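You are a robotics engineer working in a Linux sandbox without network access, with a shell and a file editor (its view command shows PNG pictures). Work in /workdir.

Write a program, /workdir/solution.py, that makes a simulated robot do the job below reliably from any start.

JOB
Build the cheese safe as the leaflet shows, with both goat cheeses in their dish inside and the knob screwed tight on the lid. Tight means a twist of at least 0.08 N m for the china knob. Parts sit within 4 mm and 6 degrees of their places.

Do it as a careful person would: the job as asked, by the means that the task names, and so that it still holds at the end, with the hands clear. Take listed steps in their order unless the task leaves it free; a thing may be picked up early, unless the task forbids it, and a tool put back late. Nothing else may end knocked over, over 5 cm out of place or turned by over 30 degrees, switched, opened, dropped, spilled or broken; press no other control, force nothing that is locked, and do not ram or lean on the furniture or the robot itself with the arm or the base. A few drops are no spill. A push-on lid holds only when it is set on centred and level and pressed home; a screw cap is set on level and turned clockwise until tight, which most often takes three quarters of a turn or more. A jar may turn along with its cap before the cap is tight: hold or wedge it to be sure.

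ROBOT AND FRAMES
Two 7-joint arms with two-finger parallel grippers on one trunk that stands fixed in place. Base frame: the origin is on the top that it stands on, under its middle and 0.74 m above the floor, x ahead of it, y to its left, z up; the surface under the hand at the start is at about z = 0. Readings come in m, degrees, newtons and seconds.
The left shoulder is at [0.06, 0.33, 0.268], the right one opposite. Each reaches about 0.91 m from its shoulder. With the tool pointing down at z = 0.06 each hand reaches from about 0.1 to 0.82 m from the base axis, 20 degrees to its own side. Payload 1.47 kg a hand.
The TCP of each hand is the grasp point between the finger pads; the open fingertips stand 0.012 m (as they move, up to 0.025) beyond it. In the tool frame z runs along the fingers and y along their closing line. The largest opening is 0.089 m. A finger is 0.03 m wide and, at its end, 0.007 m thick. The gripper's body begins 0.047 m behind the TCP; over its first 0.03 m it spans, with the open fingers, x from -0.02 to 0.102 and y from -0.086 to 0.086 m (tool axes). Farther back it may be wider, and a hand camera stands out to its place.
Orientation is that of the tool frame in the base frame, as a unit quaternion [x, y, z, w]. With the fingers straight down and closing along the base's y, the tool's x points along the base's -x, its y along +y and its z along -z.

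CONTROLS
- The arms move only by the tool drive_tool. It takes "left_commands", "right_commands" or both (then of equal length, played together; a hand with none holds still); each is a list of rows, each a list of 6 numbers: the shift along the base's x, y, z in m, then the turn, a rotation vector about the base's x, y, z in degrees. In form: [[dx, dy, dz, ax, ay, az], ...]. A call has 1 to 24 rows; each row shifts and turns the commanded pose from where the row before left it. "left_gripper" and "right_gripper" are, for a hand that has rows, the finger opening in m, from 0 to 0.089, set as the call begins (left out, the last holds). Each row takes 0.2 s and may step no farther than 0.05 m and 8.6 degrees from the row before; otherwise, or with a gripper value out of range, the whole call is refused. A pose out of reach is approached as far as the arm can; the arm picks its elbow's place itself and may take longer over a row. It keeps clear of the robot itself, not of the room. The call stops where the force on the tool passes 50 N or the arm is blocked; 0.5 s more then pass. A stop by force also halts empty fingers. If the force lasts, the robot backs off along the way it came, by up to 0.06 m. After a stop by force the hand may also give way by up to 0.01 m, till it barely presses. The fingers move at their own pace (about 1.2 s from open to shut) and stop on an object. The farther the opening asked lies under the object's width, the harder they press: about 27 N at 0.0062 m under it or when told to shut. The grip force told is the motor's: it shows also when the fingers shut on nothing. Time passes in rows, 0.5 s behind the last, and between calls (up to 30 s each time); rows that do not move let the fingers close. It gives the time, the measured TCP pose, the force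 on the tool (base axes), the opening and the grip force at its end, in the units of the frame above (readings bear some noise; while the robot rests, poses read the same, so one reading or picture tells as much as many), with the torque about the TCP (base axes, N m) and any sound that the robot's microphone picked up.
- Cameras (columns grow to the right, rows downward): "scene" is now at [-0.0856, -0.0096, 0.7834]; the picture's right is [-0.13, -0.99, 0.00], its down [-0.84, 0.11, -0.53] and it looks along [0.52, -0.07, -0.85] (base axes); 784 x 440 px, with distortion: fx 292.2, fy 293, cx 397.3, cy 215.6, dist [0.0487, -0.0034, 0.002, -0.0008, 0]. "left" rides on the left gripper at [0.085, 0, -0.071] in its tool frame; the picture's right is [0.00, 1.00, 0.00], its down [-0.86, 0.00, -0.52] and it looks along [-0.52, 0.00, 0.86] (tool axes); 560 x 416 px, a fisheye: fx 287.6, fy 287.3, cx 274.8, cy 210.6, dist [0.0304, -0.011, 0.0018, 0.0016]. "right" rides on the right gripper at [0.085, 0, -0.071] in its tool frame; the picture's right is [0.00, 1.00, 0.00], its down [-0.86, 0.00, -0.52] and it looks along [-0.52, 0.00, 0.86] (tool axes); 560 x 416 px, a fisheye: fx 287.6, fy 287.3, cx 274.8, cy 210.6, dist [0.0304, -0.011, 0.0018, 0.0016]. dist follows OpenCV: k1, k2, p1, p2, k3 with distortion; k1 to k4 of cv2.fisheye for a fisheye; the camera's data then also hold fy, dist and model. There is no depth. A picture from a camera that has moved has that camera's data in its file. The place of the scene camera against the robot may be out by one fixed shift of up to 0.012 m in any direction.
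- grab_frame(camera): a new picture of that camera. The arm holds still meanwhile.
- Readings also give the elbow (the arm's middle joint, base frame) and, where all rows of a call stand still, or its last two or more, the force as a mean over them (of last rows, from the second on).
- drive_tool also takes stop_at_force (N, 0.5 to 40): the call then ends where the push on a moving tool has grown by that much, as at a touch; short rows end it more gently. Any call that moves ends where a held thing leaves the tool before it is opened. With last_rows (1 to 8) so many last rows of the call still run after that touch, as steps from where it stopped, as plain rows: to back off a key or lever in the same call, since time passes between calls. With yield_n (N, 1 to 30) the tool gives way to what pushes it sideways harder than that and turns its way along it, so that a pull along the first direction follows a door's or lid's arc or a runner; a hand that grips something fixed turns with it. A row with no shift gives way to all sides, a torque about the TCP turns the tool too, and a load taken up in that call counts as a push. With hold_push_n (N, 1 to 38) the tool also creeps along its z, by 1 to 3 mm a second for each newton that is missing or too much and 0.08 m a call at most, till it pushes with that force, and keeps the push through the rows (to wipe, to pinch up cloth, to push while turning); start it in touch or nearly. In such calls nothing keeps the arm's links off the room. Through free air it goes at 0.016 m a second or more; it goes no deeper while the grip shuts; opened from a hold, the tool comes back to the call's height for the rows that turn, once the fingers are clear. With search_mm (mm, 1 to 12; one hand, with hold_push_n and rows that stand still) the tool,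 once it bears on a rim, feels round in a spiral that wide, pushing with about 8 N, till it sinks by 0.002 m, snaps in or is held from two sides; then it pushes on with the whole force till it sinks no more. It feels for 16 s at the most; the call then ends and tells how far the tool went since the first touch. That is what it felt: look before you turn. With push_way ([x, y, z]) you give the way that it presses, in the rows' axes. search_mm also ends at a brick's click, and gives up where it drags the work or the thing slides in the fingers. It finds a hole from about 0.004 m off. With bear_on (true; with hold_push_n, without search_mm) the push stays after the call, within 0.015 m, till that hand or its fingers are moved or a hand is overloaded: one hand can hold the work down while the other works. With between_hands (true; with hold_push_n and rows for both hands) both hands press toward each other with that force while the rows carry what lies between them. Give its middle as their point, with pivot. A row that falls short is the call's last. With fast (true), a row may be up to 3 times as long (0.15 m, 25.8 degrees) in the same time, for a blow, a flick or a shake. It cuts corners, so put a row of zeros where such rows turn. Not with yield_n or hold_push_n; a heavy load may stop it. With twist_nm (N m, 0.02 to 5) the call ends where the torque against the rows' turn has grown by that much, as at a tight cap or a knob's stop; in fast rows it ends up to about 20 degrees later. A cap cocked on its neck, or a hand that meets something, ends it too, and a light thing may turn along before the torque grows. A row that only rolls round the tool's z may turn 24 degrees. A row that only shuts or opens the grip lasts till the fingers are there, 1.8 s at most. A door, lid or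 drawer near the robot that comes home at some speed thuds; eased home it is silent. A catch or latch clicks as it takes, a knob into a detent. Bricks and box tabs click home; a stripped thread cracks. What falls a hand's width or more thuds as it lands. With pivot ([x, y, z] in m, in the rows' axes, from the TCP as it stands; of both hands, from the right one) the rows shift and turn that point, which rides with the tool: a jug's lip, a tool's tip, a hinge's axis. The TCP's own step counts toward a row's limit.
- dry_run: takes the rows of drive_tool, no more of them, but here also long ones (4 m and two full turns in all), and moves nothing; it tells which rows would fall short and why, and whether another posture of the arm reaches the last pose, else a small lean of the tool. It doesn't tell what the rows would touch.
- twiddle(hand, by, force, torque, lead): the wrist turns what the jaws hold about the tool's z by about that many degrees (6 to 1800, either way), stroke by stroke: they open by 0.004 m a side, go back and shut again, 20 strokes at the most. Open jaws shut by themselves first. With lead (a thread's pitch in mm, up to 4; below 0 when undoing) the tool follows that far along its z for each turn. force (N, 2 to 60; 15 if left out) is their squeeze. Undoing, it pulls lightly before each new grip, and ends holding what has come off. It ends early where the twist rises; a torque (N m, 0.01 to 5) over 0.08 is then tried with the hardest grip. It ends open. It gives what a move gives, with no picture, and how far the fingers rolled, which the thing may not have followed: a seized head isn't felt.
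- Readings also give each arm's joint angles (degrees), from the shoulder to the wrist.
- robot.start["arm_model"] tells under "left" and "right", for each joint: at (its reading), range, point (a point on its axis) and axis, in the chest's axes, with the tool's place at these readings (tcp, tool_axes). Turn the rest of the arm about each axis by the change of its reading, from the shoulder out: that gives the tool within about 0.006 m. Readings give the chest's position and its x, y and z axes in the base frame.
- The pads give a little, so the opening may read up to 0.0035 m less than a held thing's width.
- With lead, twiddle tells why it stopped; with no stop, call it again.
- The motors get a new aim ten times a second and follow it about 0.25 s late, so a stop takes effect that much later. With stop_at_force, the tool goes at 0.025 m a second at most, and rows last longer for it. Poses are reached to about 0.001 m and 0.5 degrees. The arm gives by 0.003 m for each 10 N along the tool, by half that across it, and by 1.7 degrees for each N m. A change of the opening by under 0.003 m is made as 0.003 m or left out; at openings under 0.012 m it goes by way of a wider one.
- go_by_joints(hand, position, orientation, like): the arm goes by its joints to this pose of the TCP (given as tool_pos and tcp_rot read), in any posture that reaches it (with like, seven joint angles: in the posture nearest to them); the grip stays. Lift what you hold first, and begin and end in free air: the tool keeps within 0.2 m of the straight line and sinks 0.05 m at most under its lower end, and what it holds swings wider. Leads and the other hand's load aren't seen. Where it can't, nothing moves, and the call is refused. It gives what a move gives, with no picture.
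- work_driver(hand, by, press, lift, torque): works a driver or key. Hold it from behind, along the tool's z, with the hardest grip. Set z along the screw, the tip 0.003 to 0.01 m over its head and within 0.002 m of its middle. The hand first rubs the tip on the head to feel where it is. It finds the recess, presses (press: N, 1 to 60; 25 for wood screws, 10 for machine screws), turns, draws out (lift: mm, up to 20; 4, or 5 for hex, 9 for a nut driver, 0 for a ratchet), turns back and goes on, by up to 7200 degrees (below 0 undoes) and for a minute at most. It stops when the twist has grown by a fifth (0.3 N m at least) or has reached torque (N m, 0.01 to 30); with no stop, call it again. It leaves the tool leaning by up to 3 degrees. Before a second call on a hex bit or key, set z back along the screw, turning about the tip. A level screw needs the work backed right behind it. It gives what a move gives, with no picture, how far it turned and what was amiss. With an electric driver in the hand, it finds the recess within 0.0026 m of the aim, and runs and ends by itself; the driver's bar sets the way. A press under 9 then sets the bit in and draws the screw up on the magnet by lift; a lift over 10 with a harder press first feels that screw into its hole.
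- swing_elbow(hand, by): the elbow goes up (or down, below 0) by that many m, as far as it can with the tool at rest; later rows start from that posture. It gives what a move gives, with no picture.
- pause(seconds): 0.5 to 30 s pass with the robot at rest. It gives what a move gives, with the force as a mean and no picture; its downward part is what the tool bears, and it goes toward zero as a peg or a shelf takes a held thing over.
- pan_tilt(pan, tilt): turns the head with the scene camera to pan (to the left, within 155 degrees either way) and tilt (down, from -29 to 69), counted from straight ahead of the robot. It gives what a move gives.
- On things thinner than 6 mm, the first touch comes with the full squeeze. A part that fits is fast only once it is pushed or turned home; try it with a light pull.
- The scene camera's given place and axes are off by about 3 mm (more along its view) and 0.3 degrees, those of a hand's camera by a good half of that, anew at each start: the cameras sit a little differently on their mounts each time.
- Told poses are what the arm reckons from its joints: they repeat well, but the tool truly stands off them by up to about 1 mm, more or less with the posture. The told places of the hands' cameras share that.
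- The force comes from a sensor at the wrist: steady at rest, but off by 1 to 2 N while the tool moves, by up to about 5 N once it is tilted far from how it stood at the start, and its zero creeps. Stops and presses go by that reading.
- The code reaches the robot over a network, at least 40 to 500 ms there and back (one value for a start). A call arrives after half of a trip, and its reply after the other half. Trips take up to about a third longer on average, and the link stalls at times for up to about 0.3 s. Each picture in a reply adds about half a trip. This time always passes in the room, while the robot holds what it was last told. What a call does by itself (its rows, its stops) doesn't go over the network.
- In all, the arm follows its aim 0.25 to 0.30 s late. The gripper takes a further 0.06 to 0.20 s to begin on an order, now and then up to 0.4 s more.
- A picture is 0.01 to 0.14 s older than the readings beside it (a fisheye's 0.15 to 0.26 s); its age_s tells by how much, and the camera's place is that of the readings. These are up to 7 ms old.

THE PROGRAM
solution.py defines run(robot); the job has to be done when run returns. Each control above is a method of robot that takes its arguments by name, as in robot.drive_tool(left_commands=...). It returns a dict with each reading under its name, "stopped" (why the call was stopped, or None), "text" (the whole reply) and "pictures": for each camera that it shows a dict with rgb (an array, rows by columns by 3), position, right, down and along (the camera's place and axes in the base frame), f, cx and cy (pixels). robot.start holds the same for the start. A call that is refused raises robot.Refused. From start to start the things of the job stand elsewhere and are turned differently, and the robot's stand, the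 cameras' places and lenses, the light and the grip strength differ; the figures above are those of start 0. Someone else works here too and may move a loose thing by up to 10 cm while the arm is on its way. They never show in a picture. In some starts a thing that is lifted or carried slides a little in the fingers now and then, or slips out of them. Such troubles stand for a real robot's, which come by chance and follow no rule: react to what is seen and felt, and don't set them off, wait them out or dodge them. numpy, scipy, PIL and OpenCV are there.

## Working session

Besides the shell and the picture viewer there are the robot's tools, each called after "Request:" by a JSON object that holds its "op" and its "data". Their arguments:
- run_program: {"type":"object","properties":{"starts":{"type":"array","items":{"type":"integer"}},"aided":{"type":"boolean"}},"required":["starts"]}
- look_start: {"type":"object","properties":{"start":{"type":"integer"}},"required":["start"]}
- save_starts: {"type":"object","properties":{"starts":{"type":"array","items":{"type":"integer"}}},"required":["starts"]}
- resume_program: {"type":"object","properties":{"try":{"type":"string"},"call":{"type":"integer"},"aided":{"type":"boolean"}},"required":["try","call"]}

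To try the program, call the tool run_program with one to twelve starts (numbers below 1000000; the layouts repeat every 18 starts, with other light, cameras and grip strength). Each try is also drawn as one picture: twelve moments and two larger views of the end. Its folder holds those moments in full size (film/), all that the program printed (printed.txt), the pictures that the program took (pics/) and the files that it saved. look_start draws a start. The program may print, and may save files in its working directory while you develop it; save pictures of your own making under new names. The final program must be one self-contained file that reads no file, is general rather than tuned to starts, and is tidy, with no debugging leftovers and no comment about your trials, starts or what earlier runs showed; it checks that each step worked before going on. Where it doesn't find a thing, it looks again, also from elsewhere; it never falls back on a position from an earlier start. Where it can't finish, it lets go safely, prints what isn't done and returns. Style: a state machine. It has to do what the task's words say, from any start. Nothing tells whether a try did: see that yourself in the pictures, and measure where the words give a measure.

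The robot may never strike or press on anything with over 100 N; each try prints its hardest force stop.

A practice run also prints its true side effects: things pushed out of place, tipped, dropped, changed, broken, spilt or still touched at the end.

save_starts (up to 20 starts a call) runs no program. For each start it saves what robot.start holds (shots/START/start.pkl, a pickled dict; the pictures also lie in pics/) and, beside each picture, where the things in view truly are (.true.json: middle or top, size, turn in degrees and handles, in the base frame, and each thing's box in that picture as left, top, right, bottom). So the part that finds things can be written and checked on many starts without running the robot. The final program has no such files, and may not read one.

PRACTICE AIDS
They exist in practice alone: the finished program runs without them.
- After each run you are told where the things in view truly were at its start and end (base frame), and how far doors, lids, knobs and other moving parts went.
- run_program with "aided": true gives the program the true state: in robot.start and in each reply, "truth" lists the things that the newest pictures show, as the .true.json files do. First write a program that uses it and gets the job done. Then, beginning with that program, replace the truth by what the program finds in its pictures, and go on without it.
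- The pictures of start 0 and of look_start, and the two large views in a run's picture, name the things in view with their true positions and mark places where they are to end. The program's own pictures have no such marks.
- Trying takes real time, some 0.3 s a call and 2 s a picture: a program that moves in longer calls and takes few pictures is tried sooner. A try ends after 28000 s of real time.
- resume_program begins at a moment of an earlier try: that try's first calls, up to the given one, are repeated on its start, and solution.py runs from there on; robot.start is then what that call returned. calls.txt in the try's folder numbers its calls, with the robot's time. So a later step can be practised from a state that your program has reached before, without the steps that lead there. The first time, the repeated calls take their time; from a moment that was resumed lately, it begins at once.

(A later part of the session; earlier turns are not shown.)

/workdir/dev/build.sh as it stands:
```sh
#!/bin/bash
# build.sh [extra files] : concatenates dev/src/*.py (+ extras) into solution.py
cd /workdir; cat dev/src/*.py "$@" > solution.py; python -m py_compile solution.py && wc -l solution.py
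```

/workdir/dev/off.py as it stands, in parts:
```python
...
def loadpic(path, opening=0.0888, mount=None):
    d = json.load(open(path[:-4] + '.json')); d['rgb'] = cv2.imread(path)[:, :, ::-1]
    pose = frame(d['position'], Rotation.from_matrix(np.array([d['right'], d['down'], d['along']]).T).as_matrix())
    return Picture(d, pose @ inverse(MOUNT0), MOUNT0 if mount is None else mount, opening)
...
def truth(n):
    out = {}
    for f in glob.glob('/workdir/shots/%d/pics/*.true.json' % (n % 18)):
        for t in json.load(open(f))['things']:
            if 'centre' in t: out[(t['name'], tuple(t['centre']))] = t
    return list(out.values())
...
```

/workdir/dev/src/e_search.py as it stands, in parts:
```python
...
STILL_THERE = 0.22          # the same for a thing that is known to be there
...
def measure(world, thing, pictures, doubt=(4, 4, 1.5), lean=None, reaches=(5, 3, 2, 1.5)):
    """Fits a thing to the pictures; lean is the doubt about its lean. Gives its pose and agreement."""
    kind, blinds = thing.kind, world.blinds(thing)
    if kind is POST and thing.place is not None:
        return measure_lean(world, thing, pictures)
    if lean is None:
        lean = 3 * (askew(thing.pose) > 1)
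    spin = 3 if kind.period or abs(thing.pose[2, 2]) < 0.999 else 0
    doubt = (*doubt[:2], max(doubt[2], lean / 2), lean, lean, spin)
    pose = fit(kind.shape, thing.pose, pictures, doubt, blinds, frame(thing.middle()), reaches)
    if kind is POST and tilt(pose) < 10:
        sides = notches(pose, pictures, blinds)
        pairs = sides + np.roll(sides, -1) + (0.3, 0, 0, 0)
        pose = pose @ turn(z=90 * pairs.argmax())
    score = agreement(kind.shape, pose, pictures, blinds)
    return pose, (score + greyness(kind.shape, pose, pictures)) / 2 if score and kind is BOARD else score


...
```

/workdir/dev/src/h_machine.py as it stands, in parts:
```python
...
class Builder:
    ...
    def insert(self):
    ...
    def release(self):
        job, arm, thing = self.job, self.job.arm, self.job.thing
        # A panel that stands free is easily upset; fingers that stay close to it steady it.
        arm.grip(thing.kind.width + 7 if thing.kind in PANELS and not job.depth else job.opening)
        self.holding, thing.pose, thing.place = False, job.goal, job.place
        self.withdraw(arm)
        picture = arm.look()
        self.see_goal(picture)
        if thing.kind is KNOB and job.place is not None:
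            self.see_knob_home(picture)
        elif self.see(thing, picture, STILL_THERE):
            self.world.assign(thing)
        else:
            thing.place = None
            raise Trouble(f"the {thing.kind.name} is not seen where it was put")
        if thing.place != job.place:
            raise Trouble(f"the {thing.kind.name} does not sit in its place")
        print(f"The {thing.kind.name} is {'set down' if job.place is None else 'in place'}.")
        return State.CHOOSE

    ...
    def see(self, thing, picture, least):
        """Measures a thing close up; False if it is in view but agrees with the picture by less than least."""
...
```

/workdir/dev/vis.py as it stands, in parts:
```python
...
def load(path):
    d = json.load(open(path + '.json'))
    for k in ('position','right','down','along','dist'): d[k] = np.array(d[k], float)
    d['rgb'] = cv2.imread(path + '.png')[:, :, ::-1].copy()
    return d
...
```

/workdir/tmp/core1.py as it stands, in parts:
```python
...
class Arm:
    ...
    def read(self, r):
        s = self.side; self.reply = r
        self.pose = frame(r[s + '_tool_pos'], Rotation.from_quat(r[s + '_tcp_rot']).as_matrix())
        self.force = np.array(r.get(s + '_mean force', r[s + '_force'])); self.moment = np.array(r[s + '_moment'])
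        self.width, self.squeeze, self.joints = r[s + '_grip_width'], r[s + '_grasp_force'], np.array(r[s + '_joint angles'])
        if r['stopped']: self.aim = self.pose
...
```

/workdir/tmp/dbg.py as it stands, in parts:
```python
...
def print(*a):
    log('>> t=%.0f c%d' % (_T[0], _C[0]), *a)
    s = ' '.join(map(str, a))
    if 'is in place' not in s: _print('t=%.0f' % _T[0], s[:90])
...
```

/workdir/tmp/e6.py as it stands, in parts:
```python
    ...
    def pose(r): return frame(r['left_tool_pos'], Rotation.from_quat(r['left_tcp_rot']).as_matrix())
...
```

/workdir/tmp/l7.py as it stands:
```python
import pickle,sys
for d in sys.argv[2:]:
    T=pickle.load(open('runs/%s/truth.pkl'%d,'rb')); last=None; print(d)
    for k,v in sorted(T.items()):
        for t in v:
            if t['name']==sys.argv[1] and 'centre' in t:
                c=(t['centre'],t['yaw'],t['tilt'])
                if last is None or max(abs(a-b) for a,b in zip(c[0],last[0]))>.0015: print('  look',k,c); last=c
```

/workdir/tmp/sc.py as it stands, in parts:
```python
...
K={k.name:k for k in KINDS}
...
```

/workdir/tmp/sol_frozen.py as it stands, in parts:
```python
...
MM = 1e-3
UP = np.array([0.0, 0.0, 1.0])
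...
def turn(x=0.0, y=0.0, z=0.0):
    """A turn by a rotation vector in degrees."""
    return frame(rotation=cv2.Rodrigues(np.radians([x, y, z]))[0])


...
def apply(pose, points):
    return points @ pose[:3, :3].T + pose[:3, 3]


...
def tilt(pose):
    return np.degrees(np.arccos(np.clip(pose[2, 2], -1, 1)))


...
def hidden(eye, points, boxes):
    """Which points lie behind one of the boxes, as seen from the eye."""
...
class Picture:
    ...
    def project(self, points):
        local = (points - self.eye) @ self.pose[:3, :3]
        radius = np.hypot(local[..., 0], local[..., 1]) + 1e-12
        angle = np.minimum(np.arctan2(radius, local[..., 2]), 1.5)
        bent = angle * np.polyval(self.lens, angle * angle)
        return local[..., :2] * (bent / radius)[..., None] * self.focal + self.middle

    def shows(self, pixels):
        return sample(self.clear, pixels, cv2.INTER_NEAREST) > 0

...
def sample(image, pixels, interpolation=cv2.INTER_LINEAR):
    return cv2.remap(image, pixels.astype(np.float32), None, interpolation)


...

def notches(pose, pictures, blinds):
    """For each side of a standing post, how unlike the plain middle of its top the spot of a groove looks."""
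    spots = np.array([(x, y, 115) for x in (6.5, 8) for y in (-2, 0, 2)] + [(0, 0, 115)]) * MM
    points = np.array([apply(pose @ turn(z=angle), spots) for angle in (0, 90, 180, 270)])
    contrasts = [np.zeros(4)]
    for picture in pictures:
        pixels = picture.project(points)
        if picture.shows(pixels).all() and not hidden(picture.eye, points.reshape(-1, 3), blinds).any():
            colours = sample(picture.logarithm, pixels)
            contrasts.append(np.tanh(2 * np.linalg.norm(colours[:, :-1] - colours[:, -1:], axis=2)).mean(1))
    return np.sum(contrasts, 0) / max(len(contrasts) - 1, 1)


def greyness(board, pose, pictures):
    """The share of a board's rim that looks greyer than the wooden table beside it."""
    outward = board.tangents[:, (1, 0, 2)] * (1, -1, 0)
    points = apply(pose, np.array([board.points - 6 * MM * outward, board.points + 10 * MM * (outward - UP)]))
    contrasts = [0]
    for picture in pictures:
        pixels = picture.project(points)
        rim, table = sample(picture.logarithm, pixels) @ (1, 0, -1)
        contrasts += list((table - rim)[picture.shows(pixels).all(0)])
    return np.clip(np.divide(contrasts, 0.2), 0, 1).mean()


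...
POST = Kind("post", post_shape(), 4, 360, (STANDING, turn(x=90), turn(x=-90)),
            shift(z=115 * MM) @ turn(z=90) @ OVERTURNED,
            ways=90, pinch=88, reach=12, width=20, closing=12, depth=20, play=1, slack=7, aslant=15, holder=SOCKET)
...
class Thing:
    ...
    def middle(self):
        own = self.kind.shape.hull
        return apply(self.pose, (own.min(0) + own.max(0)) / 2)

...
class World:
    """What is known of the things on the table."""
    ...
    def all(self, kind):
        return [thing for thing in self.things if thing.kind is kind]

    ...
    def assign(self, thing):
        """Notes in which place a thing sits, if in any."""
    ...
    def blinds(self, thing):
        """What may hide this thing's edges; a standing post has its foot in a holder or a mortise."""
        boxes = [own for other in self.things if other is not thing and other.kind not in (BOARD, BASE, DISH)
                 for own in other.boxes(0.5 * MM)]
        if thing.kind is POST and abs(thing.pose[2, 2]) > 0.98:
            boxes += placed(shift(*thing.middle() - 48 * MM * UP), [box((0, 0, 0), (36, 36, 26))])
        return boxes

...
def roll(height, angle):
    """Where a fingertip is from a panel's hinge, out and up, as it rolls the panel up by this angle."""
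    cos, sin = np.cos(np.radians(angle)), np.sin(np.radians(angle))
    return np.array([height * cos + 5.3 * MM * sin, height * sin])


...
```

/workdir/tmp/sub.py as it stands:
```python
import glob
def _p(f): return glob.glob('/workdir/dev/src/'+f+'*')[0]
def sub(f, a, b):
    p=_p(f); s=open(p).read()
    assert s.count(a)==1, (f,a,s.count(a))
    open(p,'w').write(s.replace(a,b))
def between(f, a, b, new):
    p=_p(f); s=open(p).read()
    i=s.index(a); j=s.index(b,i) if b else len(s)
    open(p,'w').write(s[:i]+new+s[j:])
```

```bash
cd /workdir; cat tmp/sc.py; cat tmp/nth.py; python3 - <<'E'
import glob,re
for f in sorted(glob.glob('/workdir/runs/04[1345]*/log.txt')):
    L=open(f).read().split('\n')
    for i,l in enumerate(L):
        if l.startswith('   see post'):
            v=[float(x) for x in re.search(r'\[(.*?)\]',l).group(1).split()]
            if abs(v[5])>45: print(f.split('/')[-2],l[:80],'| next:',L[i+1][:30])
E
```

```text
# scenes of later surveys: scene(run, look) -> (world before that survey, pictures, truth)
exec(open('dev/off.py').read()); sys.path.insert(0,'tmp'); from nth import nth
import re
K={k.name:k for k in KINDS}
def survey_looks(d): return sorted(int(re.findall(r'world(\d+)',f)[0]) for f in glob.glob(d+'/world*.pkl'))
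def pics_of(d,ns):
    S=pickle.load(open(d+'/states.pkl','rb')); return [loadpic(nth(d,k),S[k][2],S[k][1]) for k in ns]
def scene(d,n):
    S=pickle.load(open(d+'/states.pkl','rb')); W=pickle.load(open(d+'/world%d.pkl'%n,'rb'))
    w=World(); w.things=[Thing(K[a],p,pl) for a,p,pl in S[n][3]]
    if len(W)>2:
        w.leaflet,w.far_side=W[2:4]
        for t in w.all(BOARD): t.holders=min(((apart(t.pose,p)[0],h) for (a,p,_),h in zip(W[1],W[4]) if a=='board'),key=lambda e:e[0])[1]
    else: w.fence()
    T={}
    if os.path.exists(d+'/truth.pkl'):
        for k,v in pickle.load(open(d+'/truth.pkl','rb')).items():
            if n-12<k<=n:
                for t in v:
                    if 'centre' in t and t['name'] in NAMES: T[(t['name'],tuple(t['centre']))]=t
    return w,pics_of(d,range(n-11,n+1)),list(T.values())
def err(th,T):
    ts=[t for t in T if NAMES[t['name']] is th.kind]
    if not ts: return '?'
    t=min(ts,key=lambda t:np.linalg.norm(th.middle()-t['centre']))
    return 'e%.1f t%d/%d'%(np.linalg.norm(th.middle()-t['centre'])*1000,min(tilt(th.pose),180-tilt(th.pose)) if th.kind.flip is not None else tilt(th.pose),min(t['tilt'],180-t['tilt']) if th.kind.flip is not None else t['tilt'])
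import glob,sys,os,pickle
def nth(d,n):
    fs=[f for f in glob.glob(d+'/pics/*.png') if 'scene' not in f and '/000_' not in f]
    fs.sort(key=lambda f:int(os.path.basename(f).split('_')[0]))
    if os.path.exists(d+'/states.pkl'): return fs[len(fs)-max(pickle.load(open(d+'/states.pkl','rb')))+n-1]
    return fs[2:][n-1]
if __name__=='__main__': print(' '.join(nth(sys.argv[1],int(n)) for n in sys.argv[2:]))
045_start135    see post #170 0.47 0.47 [-0.  -0.6 -0.   0.  -0.  90. ] tilt 0.0 | next:    see post #171 0.52 0.73 [  
045_start135    see post #171 0.52 0.73 [  0.5   1.4   0.1  -0.    0.  -89.2] tilt 0.0 | next:    grip 12.0 -> w 20.0 F 22.0
045_start137    see post #98 0.83 0.83 [  0.1  -2.1  -0.1   0.    0.  -90.3] tilt 0.0 | next: >> t=869 c554 The post is set 
045_start137    see post #101 0.65 0.65 [  0.   -0.5   0.    0.    0.  -91.3] tilt 0.0 | next:    grip 12.0 -> w 20.0 F 28.3
045_start142    see post #106 0.70 0.70 [ -0.5   0.9  -0.    0.   -0.  -90.9] tilt 0.0 | next: >> t=964 c577 The post is set 
```

```bash
cd /workdir; cat > tmp/n1.py <<'E'
exec(open('tmp/sc.py').read())
part=int(sys.argv[1]); out=[]
for d in sorted(glob.glob('runs/04[1345]_start*'))[part::2]:
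    S=pickle.load(open(d+'/states.pkl','rb')); L=open(d+'/log.txt').read().split('\n')
    fs=[f for f in glob.glob(d+'/pics/*.png') if 'scene' not in f and '/000_' not in f]; fs.sort(key=lambda f:int(os.path.basename(f).split('_')[0]))
    seq=[]; job=None
    for l in L:
        if l.startswith('JOB'): job=l; seq=[]
        m=re.match(r'   see post #(\d+)',l)
        if not m: continue
        n=int(m.group(1))
        if n in seq or n+1 not in S: continue
        seq.append(n); isp=' post [' in job[:40]
        pic=loadpic(fs[len(fs)-max(S)+n-1],S[n][2],S[n][1])
        w=World(); w.things=[Thing(K[a],p,pl) for a,p,pl in S[n+1][3]]
        jp=S[n][4][1]
        if isp:
            ts=[min(w.all(POST),key=lambda t:np.linalg.norm(t.middle()-Thing(POST,jp).middle()))] if len(seq)<4 else [min(w.all(POST),key=lambda t:np.linalg.norm(t.pose[:3,3]-S[n][4][3][:3,3]))]
        else: ts=[t for t in w.all(POST) if t.place is not None]
        for t in ts:
            if tilt(t.pose)>10: continue
            s=notches(t.pose,[pic],w.blinds(t))
            if s.any(): out.append((d[-12:],n,('look%d'%len(seq) if isp else 'panel' if 'panel' in job[:45] else 'lid'),s,t.place,np.linalg.norm(pic.eye-apply(t.pose,.115*UP))))
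pickle.dump(out,open('tmp/n1_%d.pkl'%part,'wb'))
E
python3 tmp/n1.py 0 & python3 tmp/n1.py 1; wait; cat > tmp/n2.py <<'E'
import pickle,numpy as np
np.set_printoptions(precision=2,suppress=True,linewidth=200)
R=sum((pickle.load(open('tmp/n1_%d.pkl'%p,'rb')) for p in (0,1)),[])
for k in sorted({r[2] for r in R}):
    rs=[r for r in R if r[2]==k]; m=[]
    for r in rs: p=r[3]+np.roll(r[3],-1); m.append(p[0]-p[1:].max())
    m=np.array(m); print(k,len(m),'pct 0,2,5,25,50',np.percentile(m,[0,2,5,25,50]),'neg',(m<0).sum(),'< -.3',(m<-.3).sum(), 'dist %.2f'%np.mean([r[5] for r in rs]))
    for i in np.argsort(m)[:5]: print('    ',rs[i][0],rs[i][1],rs[i][3],rs[i][4])
E
python3 tmp/n2.py
```

```text
lid 8 pct 0,2,5,25,50 [0.5  0.5  0.5  0.53 0.59] neg 0 < -.3 0 dist 0.25
     044_start130 96 [0.74 0.71 0.16 0.21] 3
     041_start100 96 [0.7  0.68 0.19 0.18] 4
     041_start100 96 [0.69 0.9  0.15 0.09] 5
     044_start130 96 [0.78 0.86 0.2  0.22] 6
     044_start130 96 [0.87 0.75 0.28 0.09] 4
look1 131 pct 0,2,5,25,50 [-0.13  0.04  0.11  0.57  0.7 ] neg 2 < -.3 0 dist 0.17
     045_start133 70 [0.95 0.15 0.03 0.28] None
     043_start109 77 [0.8  0.25 0.31 0.31] None
     043_start105 85 [0.94 0.21 0.05 0.19] None
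     045_start142 114 [0.89 0.3  0.15 0.25] None
     043_start109 40 [0.47 0.21 0.09 0.12] None
look2 131 pct 0,2,5,25,50 [-0.32 -0.22 -0.11  0.19  0.39] neg 12 < -.3 1 dist 0.13
     043_start106 85 [0.44 0.8  0.73 0.83] None
     /041_start99 41 [0.52 0.6  0.64 0.77] None
     044_start116 55 [0.97 0.21 0.83 0.45] None
     045_start140 82 [0.52 0.11 0.16 0.32] None
     /041_start89 49 [0.26 0.65 0.46 0.21] None
look3 130 pct 0,2,5,25,50 [-0.38 -0.13 -0.11  0.12  0.28] neg 14 < -.3 1 dist 0.10
     045_start133 72 [0.65 0.15 0.26 0.52] None
     043_start106 86 [1.   0.66 0.29 0.91] None
     044_start120 83 [0.68 0.14 0.09 0.28] None
     044_start122 63 [0.95 0.38 0.13 0.51] None
     045_start143 93 [0.99 0.46 0.25 0.58] None
look4 128 pct 0,2,5,25,50 [-0.87 -0.01  0.13  0.58  0.72] neg 3 < -.3 1 dist 0.17
     045_start137 105 [0.13 1.   1.   0.2 ] 3
     043_start109 83 [0.91 0.12 0.24 0.21] 5
     /041_start94 67 [0.98 0.05 0.03 0.1 ] None
     044_start121 60 [0.34 0.93 0.31 0.15] 4
     041_start100 53 [0.29 0.76 0.18 0.12] 6
panel 303 pct 0,2,5,25,50 [-0.87 -0.75 -0.71 -0.07  0.62] neg 80 < -.3 53 dist 0.23
     045_start137 190 [0.11 0.99 0.97 0.34] 3
     045_start137 193 [0.17 0.99 0.95 0.2 ] 3
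     045_start137 191 [0.19 0.99 0.95 0.22] 3
     045_start137 169 [0.21 0.99 0.97 0.28] 3
     045_start137 226 [0.21 0.99 0.96 0.21] 3
```

```bash
cd /workdir; python3 - <<'E'
import pickle,numpy as np
np.set_printoptions(precision=2,suppress=True,linewidth=200)
R=sum((pickle.load(open('tmp/n1_%d.pkl'%p,'rb')) for p in (0,1)),[])
def mg(r): p=r[3]+np.roll(r[3],-1); return p[0]-p[1:].max()
rs=[r for r in R if r[2]=='panel' and not ('137' in r[0] and r[4]==3)]
m=np.array([mg(r) for r in rs]); print(len(m),np.percentile(m,[0,2,5,25,50]))
for i in np.argsort(m)[:6]: print('    ',rs[i][0],rs[i][1],rs[i][3],rs[i][4],'%.3f'%rs[i][5])
rs=[r for r in R if '137' in r[0] and r[4]==3]; print('wrong post',np.percentile([mg(r) for r in rs],[0,25,50,75,100]))
rs=[r for r in R if not ('137' in r[0] and r[4]==3)]
for a,b in ((0,.12),(.12,.14),(.14,.15),(.15,.16),(.16,.17),(.17,.2),(.2,.4)):
    m=[mg(r) for r in rs if a<=r[5]<b]
    if m: print(a,b,len(m),np.percentile(m,[0,5,25,50]))
print([ (k,np.percentile([r[5] for r in R if r[2]==k],[0,10,90,100]).round(3).tolist()) for k in ('look1','look2','look4')])
E
```

```text
265 [-0.72 -0.51 -0.35  0.32  0.67]
     045_start137 227 [0.11 0.44 0.83 0.19] 5 0.281
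     045_start137 217 [0.11 0.59 0.76 0.12] 5 0.280
     045_start137 226 [0.14 0.39 0.76 0.14] 5 0.281
     041_start102 88 [0.22 0.6  0.83 0.27] 5 0.257
     045_start137 216 [0.19 0.59 0.76 0.14] 5 0.281
     045_start137 203 [0.2  0.5  0.71 0.26] 5 0.280
wrong post [-0.87 -0.74 -0.7  -0.68 -0.64]
0 0.12 126 [-0.38 -0.11  0.11  0.28]
0.12 0.14 129 [-0.32 -0.12  0.18  0.39]
0.14 0.15 8 [0.25 0.28 0.52 0.65]
0.15 0.16 16 [0.1  0.21 0.64 0.76]
0.16 0.17 133 [-0.13  0.1   0.54  0.7 ]
0.17 0.2 162 [-0.09  0.21  0.62  0.71]
0.2 0.4 218 [-0.72 -0.37  0.2   0.62]
[('look1', [0.158, 0.163, 0.172, 0.181]), ('look2', [0.128, 0.13, 0.138, 0.142]), ('look4', [0.151, 0.164, 0.175, 0.203])]
```

```bash
cd /workdir; awk '/JOB t=1175/{p=1} /JOB t=1555/{p=0} p' runs/045_start132/log.txt | cut -c1-175 | grep -v SURVEY; python3 tmp/l7.py "short gauze panel" 045_start132 | head -0; python3 - <<'E'
import pickle
T=pickle.load(open('runs/045_start132/truth.pkl','rb'))
for k in (119,120,121,122,123,124,136,139,151,166,181,196):
    print(k,[(t['centre'],t['yaw'],t['tilt']) for t in T.get(k,[]) if 'short' in t['name'] and 'centre' in t and t['centre'][1]<-.3],[(t['centre'],t['yaw']) for t in T.get(k,[]) if 'lid board' in t['name'] and 'centre' in t])
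E
```

```text
JOB t=1175 c727 right short panel [357.  -44.7  49. ] tilt 90  way 1 open 24 pen 0.0 pick [447.4  46.5  58.2 208.1   0.  -30. ] -> place None [ 350. -580.    0.] tilt 0 put [3
   see short panel #114 0.56 0.70 0.49 0.52 0.34 0.51 [-0.7 -2.6  0.   0.  -0.   0.3] tilt 90.0
   see short panel #114 0.71 0.71 0.49 0.52 0.48 0.51 [-0.  -0.1 -0.   0.  -0.   0. ] tilt 90.0
   see short panel #115 0.72 0.72 0.34 0.35 0.35 0.44 [-0.1 -0.9  0.1 -0.  -0.  -0. ] tilt 90.0
   see short panel #116 0.67 0.67 0.61 0.31 0.60 0.31 [ 0.1  1.  -0.  -0.  -0.   0.1] tilt 90.0
   grip 0.0 -> w 5.7 F 20.0
   load #117 0.03 [0. 0. 0. 0. 0. 0.] w 5.7 F 19.4
   load #118 -1.00 [0. 0. 0. 0. 0. 0.] w 5.7 F 19.8
   load #119 -1.00 [0. 0. 0. 0. 0. 0.] w 5.7 F 19.5
   feel r0 touch [ 0.4 -1.2 -3.4 -0.1 -0.1  0.1] tool [-2.8  1.2] F [2.3 1.6 3.9] lim 3.6 t 1243.3
   grip 13.0 -> w 12.9 F 0.0
   ! 1248.9  ['heard: thud'] [ 340.3 -580.1  175.4]
   see short panel #120 0.24 0.20 0.26 0.50 0.25 0.20 [-6.6 -1.9  0.   0.  -0.   0.2] tilt 0.0
>> t=1249 c771 The short panel is set down.
JOB t=1249 c773 right short panel [ 343.4 -581.9   47.5] tilt 0  way 1 open 24 pen 0.0 pick [379.2 -41.6  93.7 221.8   0.    0. ] -> place 9 [ 253.3 -142.5   26. ] tilt 0 put 
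   see short panel #121 0.28 0.28 0.13 0.11 0.28 0.17 [ 2.9 -1.8 -0.   0.  -0.   1.1] tilt 0.0
   see short panel #121 0.29 0.29 0.09 0.28 0.28 0.13 [ 0.1 -0.1  0.   0.  -0.   0.2] tilt 0.0
   see short panel #122 0.13 0.23 0.12 0.23 0.15 0.11 [-2.9 -0.2  0.1  0.   0.   0.1] tilt 0.0
   see short panel #123 0.12 0.13 0.09 0.06 0.16 0.15 [0. 0. 0. 0. 0. 0.] tilt 0.0
>> t=1266 c784 APPROACH: the short panel is not where it was
JOB t=1396 c852 right short panel [ 351.6 -532.     8.3] tilt 83 State.DRAG way 4 open 76 pen 0.0 pick [354.7 -34.7  33.  155.1   0.    0. ] end [ 351.9 -541.3   33. ]
   see short panel #136 0.72 0.73 0.51 0.31 0.72 0.48 [-1.3  0.4  0.5 -0.5  0.8 -0.1] tilt 84.0
   see short panel #136 0.73 0.73 0.51 0.73 0.73 0.49 [ 0. -0.  0. -0.  0.  0.] tilt 84.0
   follow False [ 350.5 -531.3   46.2] F [ 2.   0.5 -1.3]
   follow False [ 350.6 -530.5   47.3] F [ 2.2  0.4 -1. ]
   see short panel #137 0.69 0.69 0.47 0.31 0.39 0.41 [ 0.2 -0.4  0.7 -0.1 -0.   0.3] tilt 84.1
   follow False [ 350.7 -530.7   33.3] F [ 2.3  0.5 -1. ]
   follow False [ 350.6 -532.1   33.5] F [ 1.8  0.6 -1.6]
   see short panel #138 0.60 0.60 0.37 0.25 0.38 0.42 [-0.2  0.1  0.1 -0.   0.1 -0. ] tilt 84.2
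   follow False [ 352.1 -532.6   33.4] F [ 2.   0.6 -1. ]
   feel [ 352.1 -532.2   31.2] F [1.5 1.  2. ] lim 1.4
   ! 1420.3 stopped in row 3 (right hand): the force on the tool changed by as much as  [] [ 352.1 -539.1   30.8]
   follow True [ 352.1 -539.1   30.8] F [ 2.1 -0.2 -0.4]
   feel [ 352.7 -538.7   29.9] F [1.8 1.5 2.8] lim 1.4
   ! 1424.2 stopped in row 4 (right hand): the force on the tool changed by as much as  [] [ 352.  -548.8   29.4]
   follow True [ 352.  -548.8   29.4] F [1.8 0.8 0.6]
   feel [ 352.1 -548.8   29.2] F [1.4 0.7 1.8] lim 1.4
119 [([0.35, -0.579, 0.071], 0.0, 180)] [([0.358, -0.359, 0.011], -88.0)]
120 [([0.351, -0.532, 0.008], 0.0, 96)] [([0.358, -0.359, 0.011], -88.0)]
121 [([0.351, -0.532, 0.008], 0.0, 96)] [([0.358, -0.359, 0.011], -88.0)]
122 [([0.351, -0.532, 0.008], 0.0, 96)] [([0.358, -0.359, 0.011], -88.0)]
123 [([0.351, -0.532, 0.008], 0.0, 96)] [([0.358, -0.359, 0.011], -88.0)]
124 [([0.351, -0.532, 0.008], 0.0, 96)] [([0.358, -0.359, 0.011], -88.0)]
136 [([0.351, -0.532, 0.008], 0.0, 96)] [([0.358, -0.359, 0.011], -88.0)]
139 [([0.351, -0.532, 0.008], 0.0, 96)] [([0.358, -0.359, 0.011], -88.0)]
151 [([0.351, -0.532, 0.008], 0.0, 96)] [([0.358, -0.359, 0.011], -88.0)]
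166 [([0.351, -0.532, 0.008], 0.0, 96)] [([0.358, -0.359, 0.011], -88.0)]
181 [([0.352, -0.52, 0.009], 2.0, 98)] [([0.358, -0.359, 0.011], -88.0)]
196 [([0.353, -0.507, 0.01], 2.0, 99)] [([0.358, -0.359, 0.011], -88.0)]Traceback (most recent call last):
  File "/workdir/tmp/l7.py", line 8, in <module>
    if last is None or max(abs(a-b) for a,b in zip(c[0],last[0]))>.0015: print('  look',k,c); last=c
                                                                         ~~~~~^^^^^^^^^^^^^^
BrokenPipeError: [Errno 32] Broken pipe
```

```bash
cd /workdir; python3 - <<'E'
import sys; sys.path.insert(0,'tmp')
from sub import *
between('c_','def notches(','def greyness(','''def with_grooves(pose, pictures, blinds):
    """A standing post's pose, turned by quarter turns where the pictures plainly show its grooves on other sides.

    A groove looks unlike the plain middle of the top. Pictures from between the fingers are left out.
    """
    spots = np.array([(x, y, 115) for x in (6.5, 8) for y in (-2, 0, 2)] + [(0, 0, 115)]) * MM
    points = np.array([apply(pose @ turn(z=angle), spots) for angle in (0, 90, 180, 270)])
    contrasts = [np.zeros(4)]
    for picture in pictures:
        pixels, far = picture.project(points), np.linalg.norm(picture.eye - points[0, -1]) > 0.146
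        if far and picture.shows(pixels).all() and not hidden(picture.eye, points.reshape(-1, 3), blinds).any():
            colours = sample(picture.logarithm, pixels)
            contrasts.append(np.tanh(2 * np.linalg.norm(colours[:, :-1] - colours[:, -1:], axis=2)).mean(1))
    sides = np.sum(contrasts, 0) / max(len(contrasts) - 1, 1)
    return pose @ turn(z=90 * np.argmax(sides + np.roll(sides, -1) + (0.3, 0, 0, 0)))


''')
sub('e_','''        sides = notches(pose, pictures, blinds)
        pairs = sides + np.roll(sides, -1) + (0.3, 0, 0, 0)
        pose = pose @ turn(z=90 * pairs.argmax())
''','''        pose = with_grooves(pose, pictures, blinds)
''')
sub('h_','''        elif self.see(thing, picture, STILL_THERE):
            self.world.assign(thing)
''','''        elif self.see(thing, picture, STILL_THERE):
            if thing.kind is POST:
                thing.pose = with_grooves(thing.pose, [picture], self.world.blinds(thing))
            self.world.assign(thing)
''')
E
dev/build.sh; cat > tmp/dg.py <<'E'
import re,sys,glob,numpy as np
for f in sorted(sum((glob.glob('runs/%s/log.txt'%a) for a in sys.argv[1:]),[])):
    L=open(f).read().split('\n')
    for i,l in enumerate(L):
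        if l.startswith('JOB') and ('DRAG' in l or 'ERECT' in l):
            j=next((k for k in range(i+1,len(L)) if L[k].startswith(('SURVEY','JOB'))),None)
            if j is None: continue
            body=L[i+1:j]; kind=l.split('[')[0].split(None,4)[4][:5].strip()
            v=lambda s:np.array([float(x) for x in s.split()])
            g=re.findall(r'\[(.*?)\]',l); mid,pol,end=v(g[0]),v(g[1]),v(g[2])
            fe=[v(re.findall(r'\[(.*?)\]',b)[0]) for b in body if b.startswith('   feel')]
            new=[v(x) for x in re.findall(kind+r' *\[(.*?)\]',L[j])]
            new=min(new,key=lambda p:min(np.linalg.norm(p-mid),np.linalg.norm(p[:2]-end[:2]))) if new else mid*np.nan
            d=end[:2]-(fe[0][:2] if fe else mid[:2]); rad=np.array([np.cos(np.radians(pol[1])),np.sin(np.radians(pol[1]))])
            print(f.split('/')[1][-3:],l.split()[1],l.split()[3][0],kind,re.search(r'tilt \d+',l).group(0),'DRAG' if 'DRAG' in l else 'ERECT',re.search(r'way \d+ open \d+',l).group(0),'yaw %d'%pol[3],'at',mid.round().astype(int),'want',d.round().astype(int),'radial %.1f'%(d@rad/np.linalg.norm(d)),'tool went',(fe[-1]-fe[0]).round().astype(int) if fe else None,'got',(new-mid).round(),'stops',sum('force on' in b for b in body))
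E
python3 tmp/dg.py '04[35]_*' '038_*'
```

```text
2044 solution.py
132 t=1396 r short tilt 83 DRAG way 4 open 76 yaw 155 at [ 352 -532    8] want [ 0 -9] radial 0.6 tool went [  0 -17  -2] got [ 0.  0. -0.] stops 2
132 t=1555 r short tilt 97 DRAG way 4 open 76 yaw 155 at [ 352 -532    8] want [  0 -10] radial 0.6 tool went [  2 -11  -2] got [ 0. -0. -0.] stops 1
132 t=1712 r short tilt 97 DRAG way 4 open 76 yaw 125 at [ 352 -532    8] want [  0 -10] radial 0.6 tool went [  1 -12  -2] got [ 0. 11.  1.] stops 0
132 t=1873 r short tilt 83 DRAG way 5 open 76 yaw 124 at [ 352 -520    9] want [  0 -21] radial 0.6 tool went [  1 -24  -4] got [ 1. 14.  1.] stops 0
132 t=2036 r short tilt 81 DRAG way 6 open 76 yaw 122 at [ 353 -507   10] want [  1 -34] radial 0.5 tool went [ 0 -3  0] got [ 0.  0. -0.] stops 2
132 t=2191 r short tilt 81 DRAG way 6 open 76 yaw 122 at [ 353 -507   10] want [  0 -34] radial 0.5 tool went [ 0 -6 -1] got [ 0.  0. -0.] stops 2
132 t=2349 r short tilt 81 DRAG way 6 open 76 yaw 122 at [ 353 -507   10] want [  0 -35] radial 0.5 tool went [  1 -19  -3] got [1. 6. 1.] stops 2
132 t=2506 r short tilt 79 DRAG way 6 open 76 yaw 121 at [ 354 -502   11] want [  1 -40] radial 0.5 tool went [  0 -12  -1] got [-0.  0. -0.] stops 2
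132 t=2664 r short tilt 100 DRAG way 6 open 76 yaw 121 at [ 354 -502   11] want [  1 -41] radial 0.5 tool went [  0 -40  -7] got [1. 2. 1.] stops 1
132 t=2823 r short tilt 79 DRAG way 6 open 76 yaw 121 at [ 355 -500   12] want [  1 -42] radial 0.5 tool went [  0 -16  -3] got [0. 0. 0.] stops 2
132 t=2976 r short tilt 101 DRAG way 6 open 76 yaw 121 at [ 355 -500   12] want [  1 -42] radial 0.5 tool went [  0 -19  -3] got [ 0. -0.  0.] stops 2
132 t=3130 r short tilt 101 DRAG way 6 open 76 yaw 121 at [ 355 -500   12] want [  1 -42] radial 0.5 tool went [ 0 -6  0] got [0. 2. 0.] stops 2
132 t=3286 r short tilt 101 DRAG way 7 open 76 yaw 121 at [ 355 -498   12] want [  1 -43] radial 0.5 tool went [ 0 -4  0] got [0. 2. 1.] stops 2
133 t=1455 r short tilt 93 DRAG way 15 open 20 yaw 156 at [380  67  10] want [   4 -147] radial -0.7 tool went [  10 -151   -5] got [  38. -127.   -6.] stops 2
133 t=1652 l short tilt 89 DRAG way 4 open 76 yaw 85 at [418 -60   4] want [-12 -23] radial 0.3 tool went [-11 -24   0] got [-11. -23.   0.] stops 0
133 t=1870 l short tilt 90 DRAG way 5 open 20 yaw 187 at [407 -83   4] want [-26  -7] radial -0.4 tool went [-26  -8   0] got [-25.  -5.   0.] stops 0
133 t=2069 l short tilt 90 DRAG way 3 open 76 yaw 174 at [382 -88   4] want [-1  1] radial -1.0 tool went [0 0 0] got [-0.  1.  0.] stops 0
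133 t=2259 l short tilt 90 ERECT way 4 open 0 yaw 106 at [382 -87   4] want [-80  55] radial -1.0 tool went [0 0 0] got [-43.  29.  45.] stops 1
137 t=615 l post tilt 90 DRAG way 4 open 0 yaw 183 at [484  46  36] want [14 33] radial -0.2 tool went [15 32  1] got [ 32.  50. -26.] stops 0
140 t=514 r chees tilt 78 DRAG way 8 open 0 yaw 174 at [ 368 -109   23] want [66 50] radial 1.0 tool went [6 5 0] got [ 0.  0. -1.] stops 2
142 t=709 l post tilt 82 DRAG way 14 open 0 yaw 145 at [240  65  18] want [ -94 -125] radial 0.3 tool went [-4 -7  0] got [ 0. -0.  0.] stops 2
143 t=414 r dish tilt 10 DRAG way 9 open 0 yaw 189 at [ 379 -211   27] want [-43 -86] radial -0.7 tool went [-42 -87 -18] got [-25. -55.  -9.] stops 0
```

```bash
cd /workdir; grep -n "JOB\| ! \|unreach\|>>" runs/045_start135/log.txt | sed -n '/DROP cheese/,/t=1326/p' | cut -c1-250 | head -24; grep -h "SURVEY" runs/045_start135/log.txt | tail -2 | cut -c1-260; ls runs/045_start135/world*; python3 - <<'E'
import pickle
T=pickle.load(open('runs/045_start135/truth.pkl','rb')); k=max(T)
for n in range(k-11,k+1): print(n,[(t['centre'],t['yaw'],t['tilt']) for t in T[n] if t['name']=='cheese safe lid' and 'centre' in t],end=' ')
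E
python3 - <<'E'
import sys; sys.path.insert(0,'/workdir/tmp'); from nth import nth
import pickle; from PIL import Image
d='/workdir/runs/045_start135'; k=max(pickle.load(open(d+'/states.pkl','rb')))
o=Image.new('RGB',(4*420,3*312))
for i,n in enumerate(range(k-11,k+1)): o.paste(Image.open(nth(d,n)).resize((420,312)),(i%4*420,i//4*312))
o.save('/workdir/tmp/v.png')
E
```

```text
37:>> t=445 c237 DROP cheese 0 of 27 [ 232. -417.  110.]
38:>> t=448 c238 CARRY: practice drop
40:JOB t=578 c305 right cheese [ 236.6 -415.9   27. ] tilt 0  way 1 open 62 pen 0.0 pick [196.4 -25.9  43.4 175.9   0.    0. ] -> place 1 [ 239.5 -104.8   30.1] tilt 0 put [288.   51.4  63.6 185.3   0.    0. ]
43:   ! 595.1  ["right hand out of reach, approached as far as the arm can: row 3 (row 3: the arm would meet the robot's body; short by 0.004 m and 0.0 degrees)"] [ 237.7 -416.    67.2]
44:>> t=595 c314 APPROACH: the right hand did not get where it was sent
46:JOB t=700 c382 right cheese [ 237.8 -415.2   27.1] tilt 0  way 1 open 62 pen 0.0 pick [197.1 -25.6  43.5 205.6   0.    0. ] -> place 1 [ 239.6 -104.5   30.1] tilt 0 put [288.3  51.5  63.6 185.4   0.    0. ]
49:   ! 717.0  ["right hand out of reach, approached as far as the arm can: row 3 (row 3: the arm would meet the robot's body; short by 0.004 m and 0.0 degrees)"] [ 237.7 -415.4   68.7]
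50:>> t=717 c391 APPROACH: the right hand did not get where it was sent
52:JOB t=820 c458 right cheese [ 237.9 -415.2   27.2] tilt 0  way 1 open 62 pen 0.0 pick [197.3 -25.6  43.6 145.6   0.    0. ] -> place 1 [ 239.7 -104.4   30.1] tilt 0 put [288.4  51.5  63.6 185.3   0.    0. ]
55:   ! 836.2  ["right hand out of reach, approached as far as the arm can: row 2 (row 2: the arm would meet the robot's body; short by 0.004 m and 0.0 degrees)"] [ 237.1 -415.4   69.9]
56:>> t=836 c467 APPROACH: the right hand did not get where it was sent
58:JOB t=939 c534 right cheese [ 237.5 -415.2   27.1] tilt 0  way 1 open 62 pen 0.0 pick [196.9 -25.6  43.6 235.6   0.    0. ] -> place 1 [ 239.6 -104.4   30.1] tilt 0 put [288.3  51.5  63.6 185.3   0.    0. ]
61:   ! 955.8  ["right hand out of reach, approached as far as the arm can: row 3 (row 3: the arm would meet the robot's body; short by 0.004 m and 0.0 degrees)"] [ 238.  -415.1   68. ]
62:>> t=956 c543 APPROACH: the right hand did not get where it was sent
64:JOB t=1063 c611 right cheese [ 237.9 -415.2   27.2] tilt 0  way 1 open 62 pen 0.0 pick [197.3 -25.6  43.6 115.6   0.    0. ] -> place 1 [ 239.7 -104.4   30.1] tilt 0 put [288.4  51.5  63.6 185.3   0.    0. ]
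67:   ! 1079.9  ["right hand out of reach, approached as far as the arm can: row 2 (row 2: the arm would meet the robot's body; short by 0.004 m and 0.0 degrees)"] [ 237.  -415.    71.5]
68:>> t=1080 c620 APPROACH: the right hand did not get where it was sent
70:JOB t=1185 c687 right cheese [ 237.6 -415.3   27.2] tilt 0  way 1 open 62 pen 0.0 pick [197.  -25.7  43.6 265.7   0.    0. ] -> place 1 [ 239.6 -104.5   30.1] tilt 0 put [288.3  51.5  63.6 185.3   0.    0. ]
73:   ! 1203.0  ["right hand out of reach, approached as far as the arm can: row 3 (row 3: the arm would meet the robot's body; short by 0.004 m and 0.0 degrees)"] [ 237.5 -415.2   68.5]
74:>> t=1203 c696 APPROACH: the right hand did not get where it was sent
76:JOB t=1308 c763 right cheese [ 237.9 -415.2   27.2] tilt 0  way 1 open 62 pen 0.0 pick [197.3 -25.6  43.7  85.6   0.    0. ] -> place 1 [ 239.7 -104.4   30.1] tilt 0 put [288.5  51.5  63.6 185.3   0.    0. ]
79:   ! 1325.5  ["right hand out of reach, approached as far as the arm can: row 2 (row 2: the arm would meet the robot's body; short by 0.004 m and 0.0 degrees)"] [ 237.2 -415.3   70.4]
80:>> t=1326 c772 APPROACH: the right hand did not get where it was sent
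SURVEY t=2631 c1597 #272 board [289 200   5] t0 s73; board [ 290 -361    5] t0 s58; base [256 -81  13] t0 s61; knob [  65 -212   16] t0 s73 placed [0, 1, 2, 3, 4, 5, 6, 7, 8, 9, 10] ['lid']
SURVEY t=2727 c1653 #284 board [289 200   5] t0 s73; board [ 290 -361    5] t0 s58; base [256 -81  13] t0 s61; knob [  65 -212   16] t0 s73 placed [0, 1, 2, 3, 4, 5, 6, 7, 8, 9, 10] ['lid']
runs/045_start135/world112.pkl
runs/045_start135/world126.pkl
runs/045_start135/world140.pkl
runs/045_start135/world154.pkl
runs/045_start135/world18.pkl
runs/045_start135/world211.pkl
runs/045_start135/world234.pkl
runs/045_start135/world272.pkl
runs/045_start135/world284.pkl
runs/045_start135/world40.pkl
runs/045_start135/world56.pkl
runs/045_start135/world70.pkl
runs/045_start135/world84.pkl
runs/045_start135/world98.pkl
273 [([0.383, -0.173, 0.028], -31.0, 3)] 274 [([0.383, -0.173, 0.028], -31.0, 3)] 275 [([0.383, -0.173, 0.028], -31.0, 3)] 276 [([0.383, -0.173, 0.028], -31.0, 3)] 277 [([0.383, -0.173, 0.028], -31.0, 3)] 278 [([0.383, -0.173, 0.028], -31.0, 3)] 279 [([0.383, -0.173, 0.028], -31.0, 3)] 280 [([0.383, -0.173, 0.028], -31.0, 3)] 281 [([0.383, -0.173, 0.028], -31.0, 3)] 282 [([0.383, -0.173, 0.028], -31.0, 3)] 283 [([0.383, -0.173, 0.028], -31.0, 3)] 284 [([0.383, -0.173, 0.028], -31.0, 3)] 
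```

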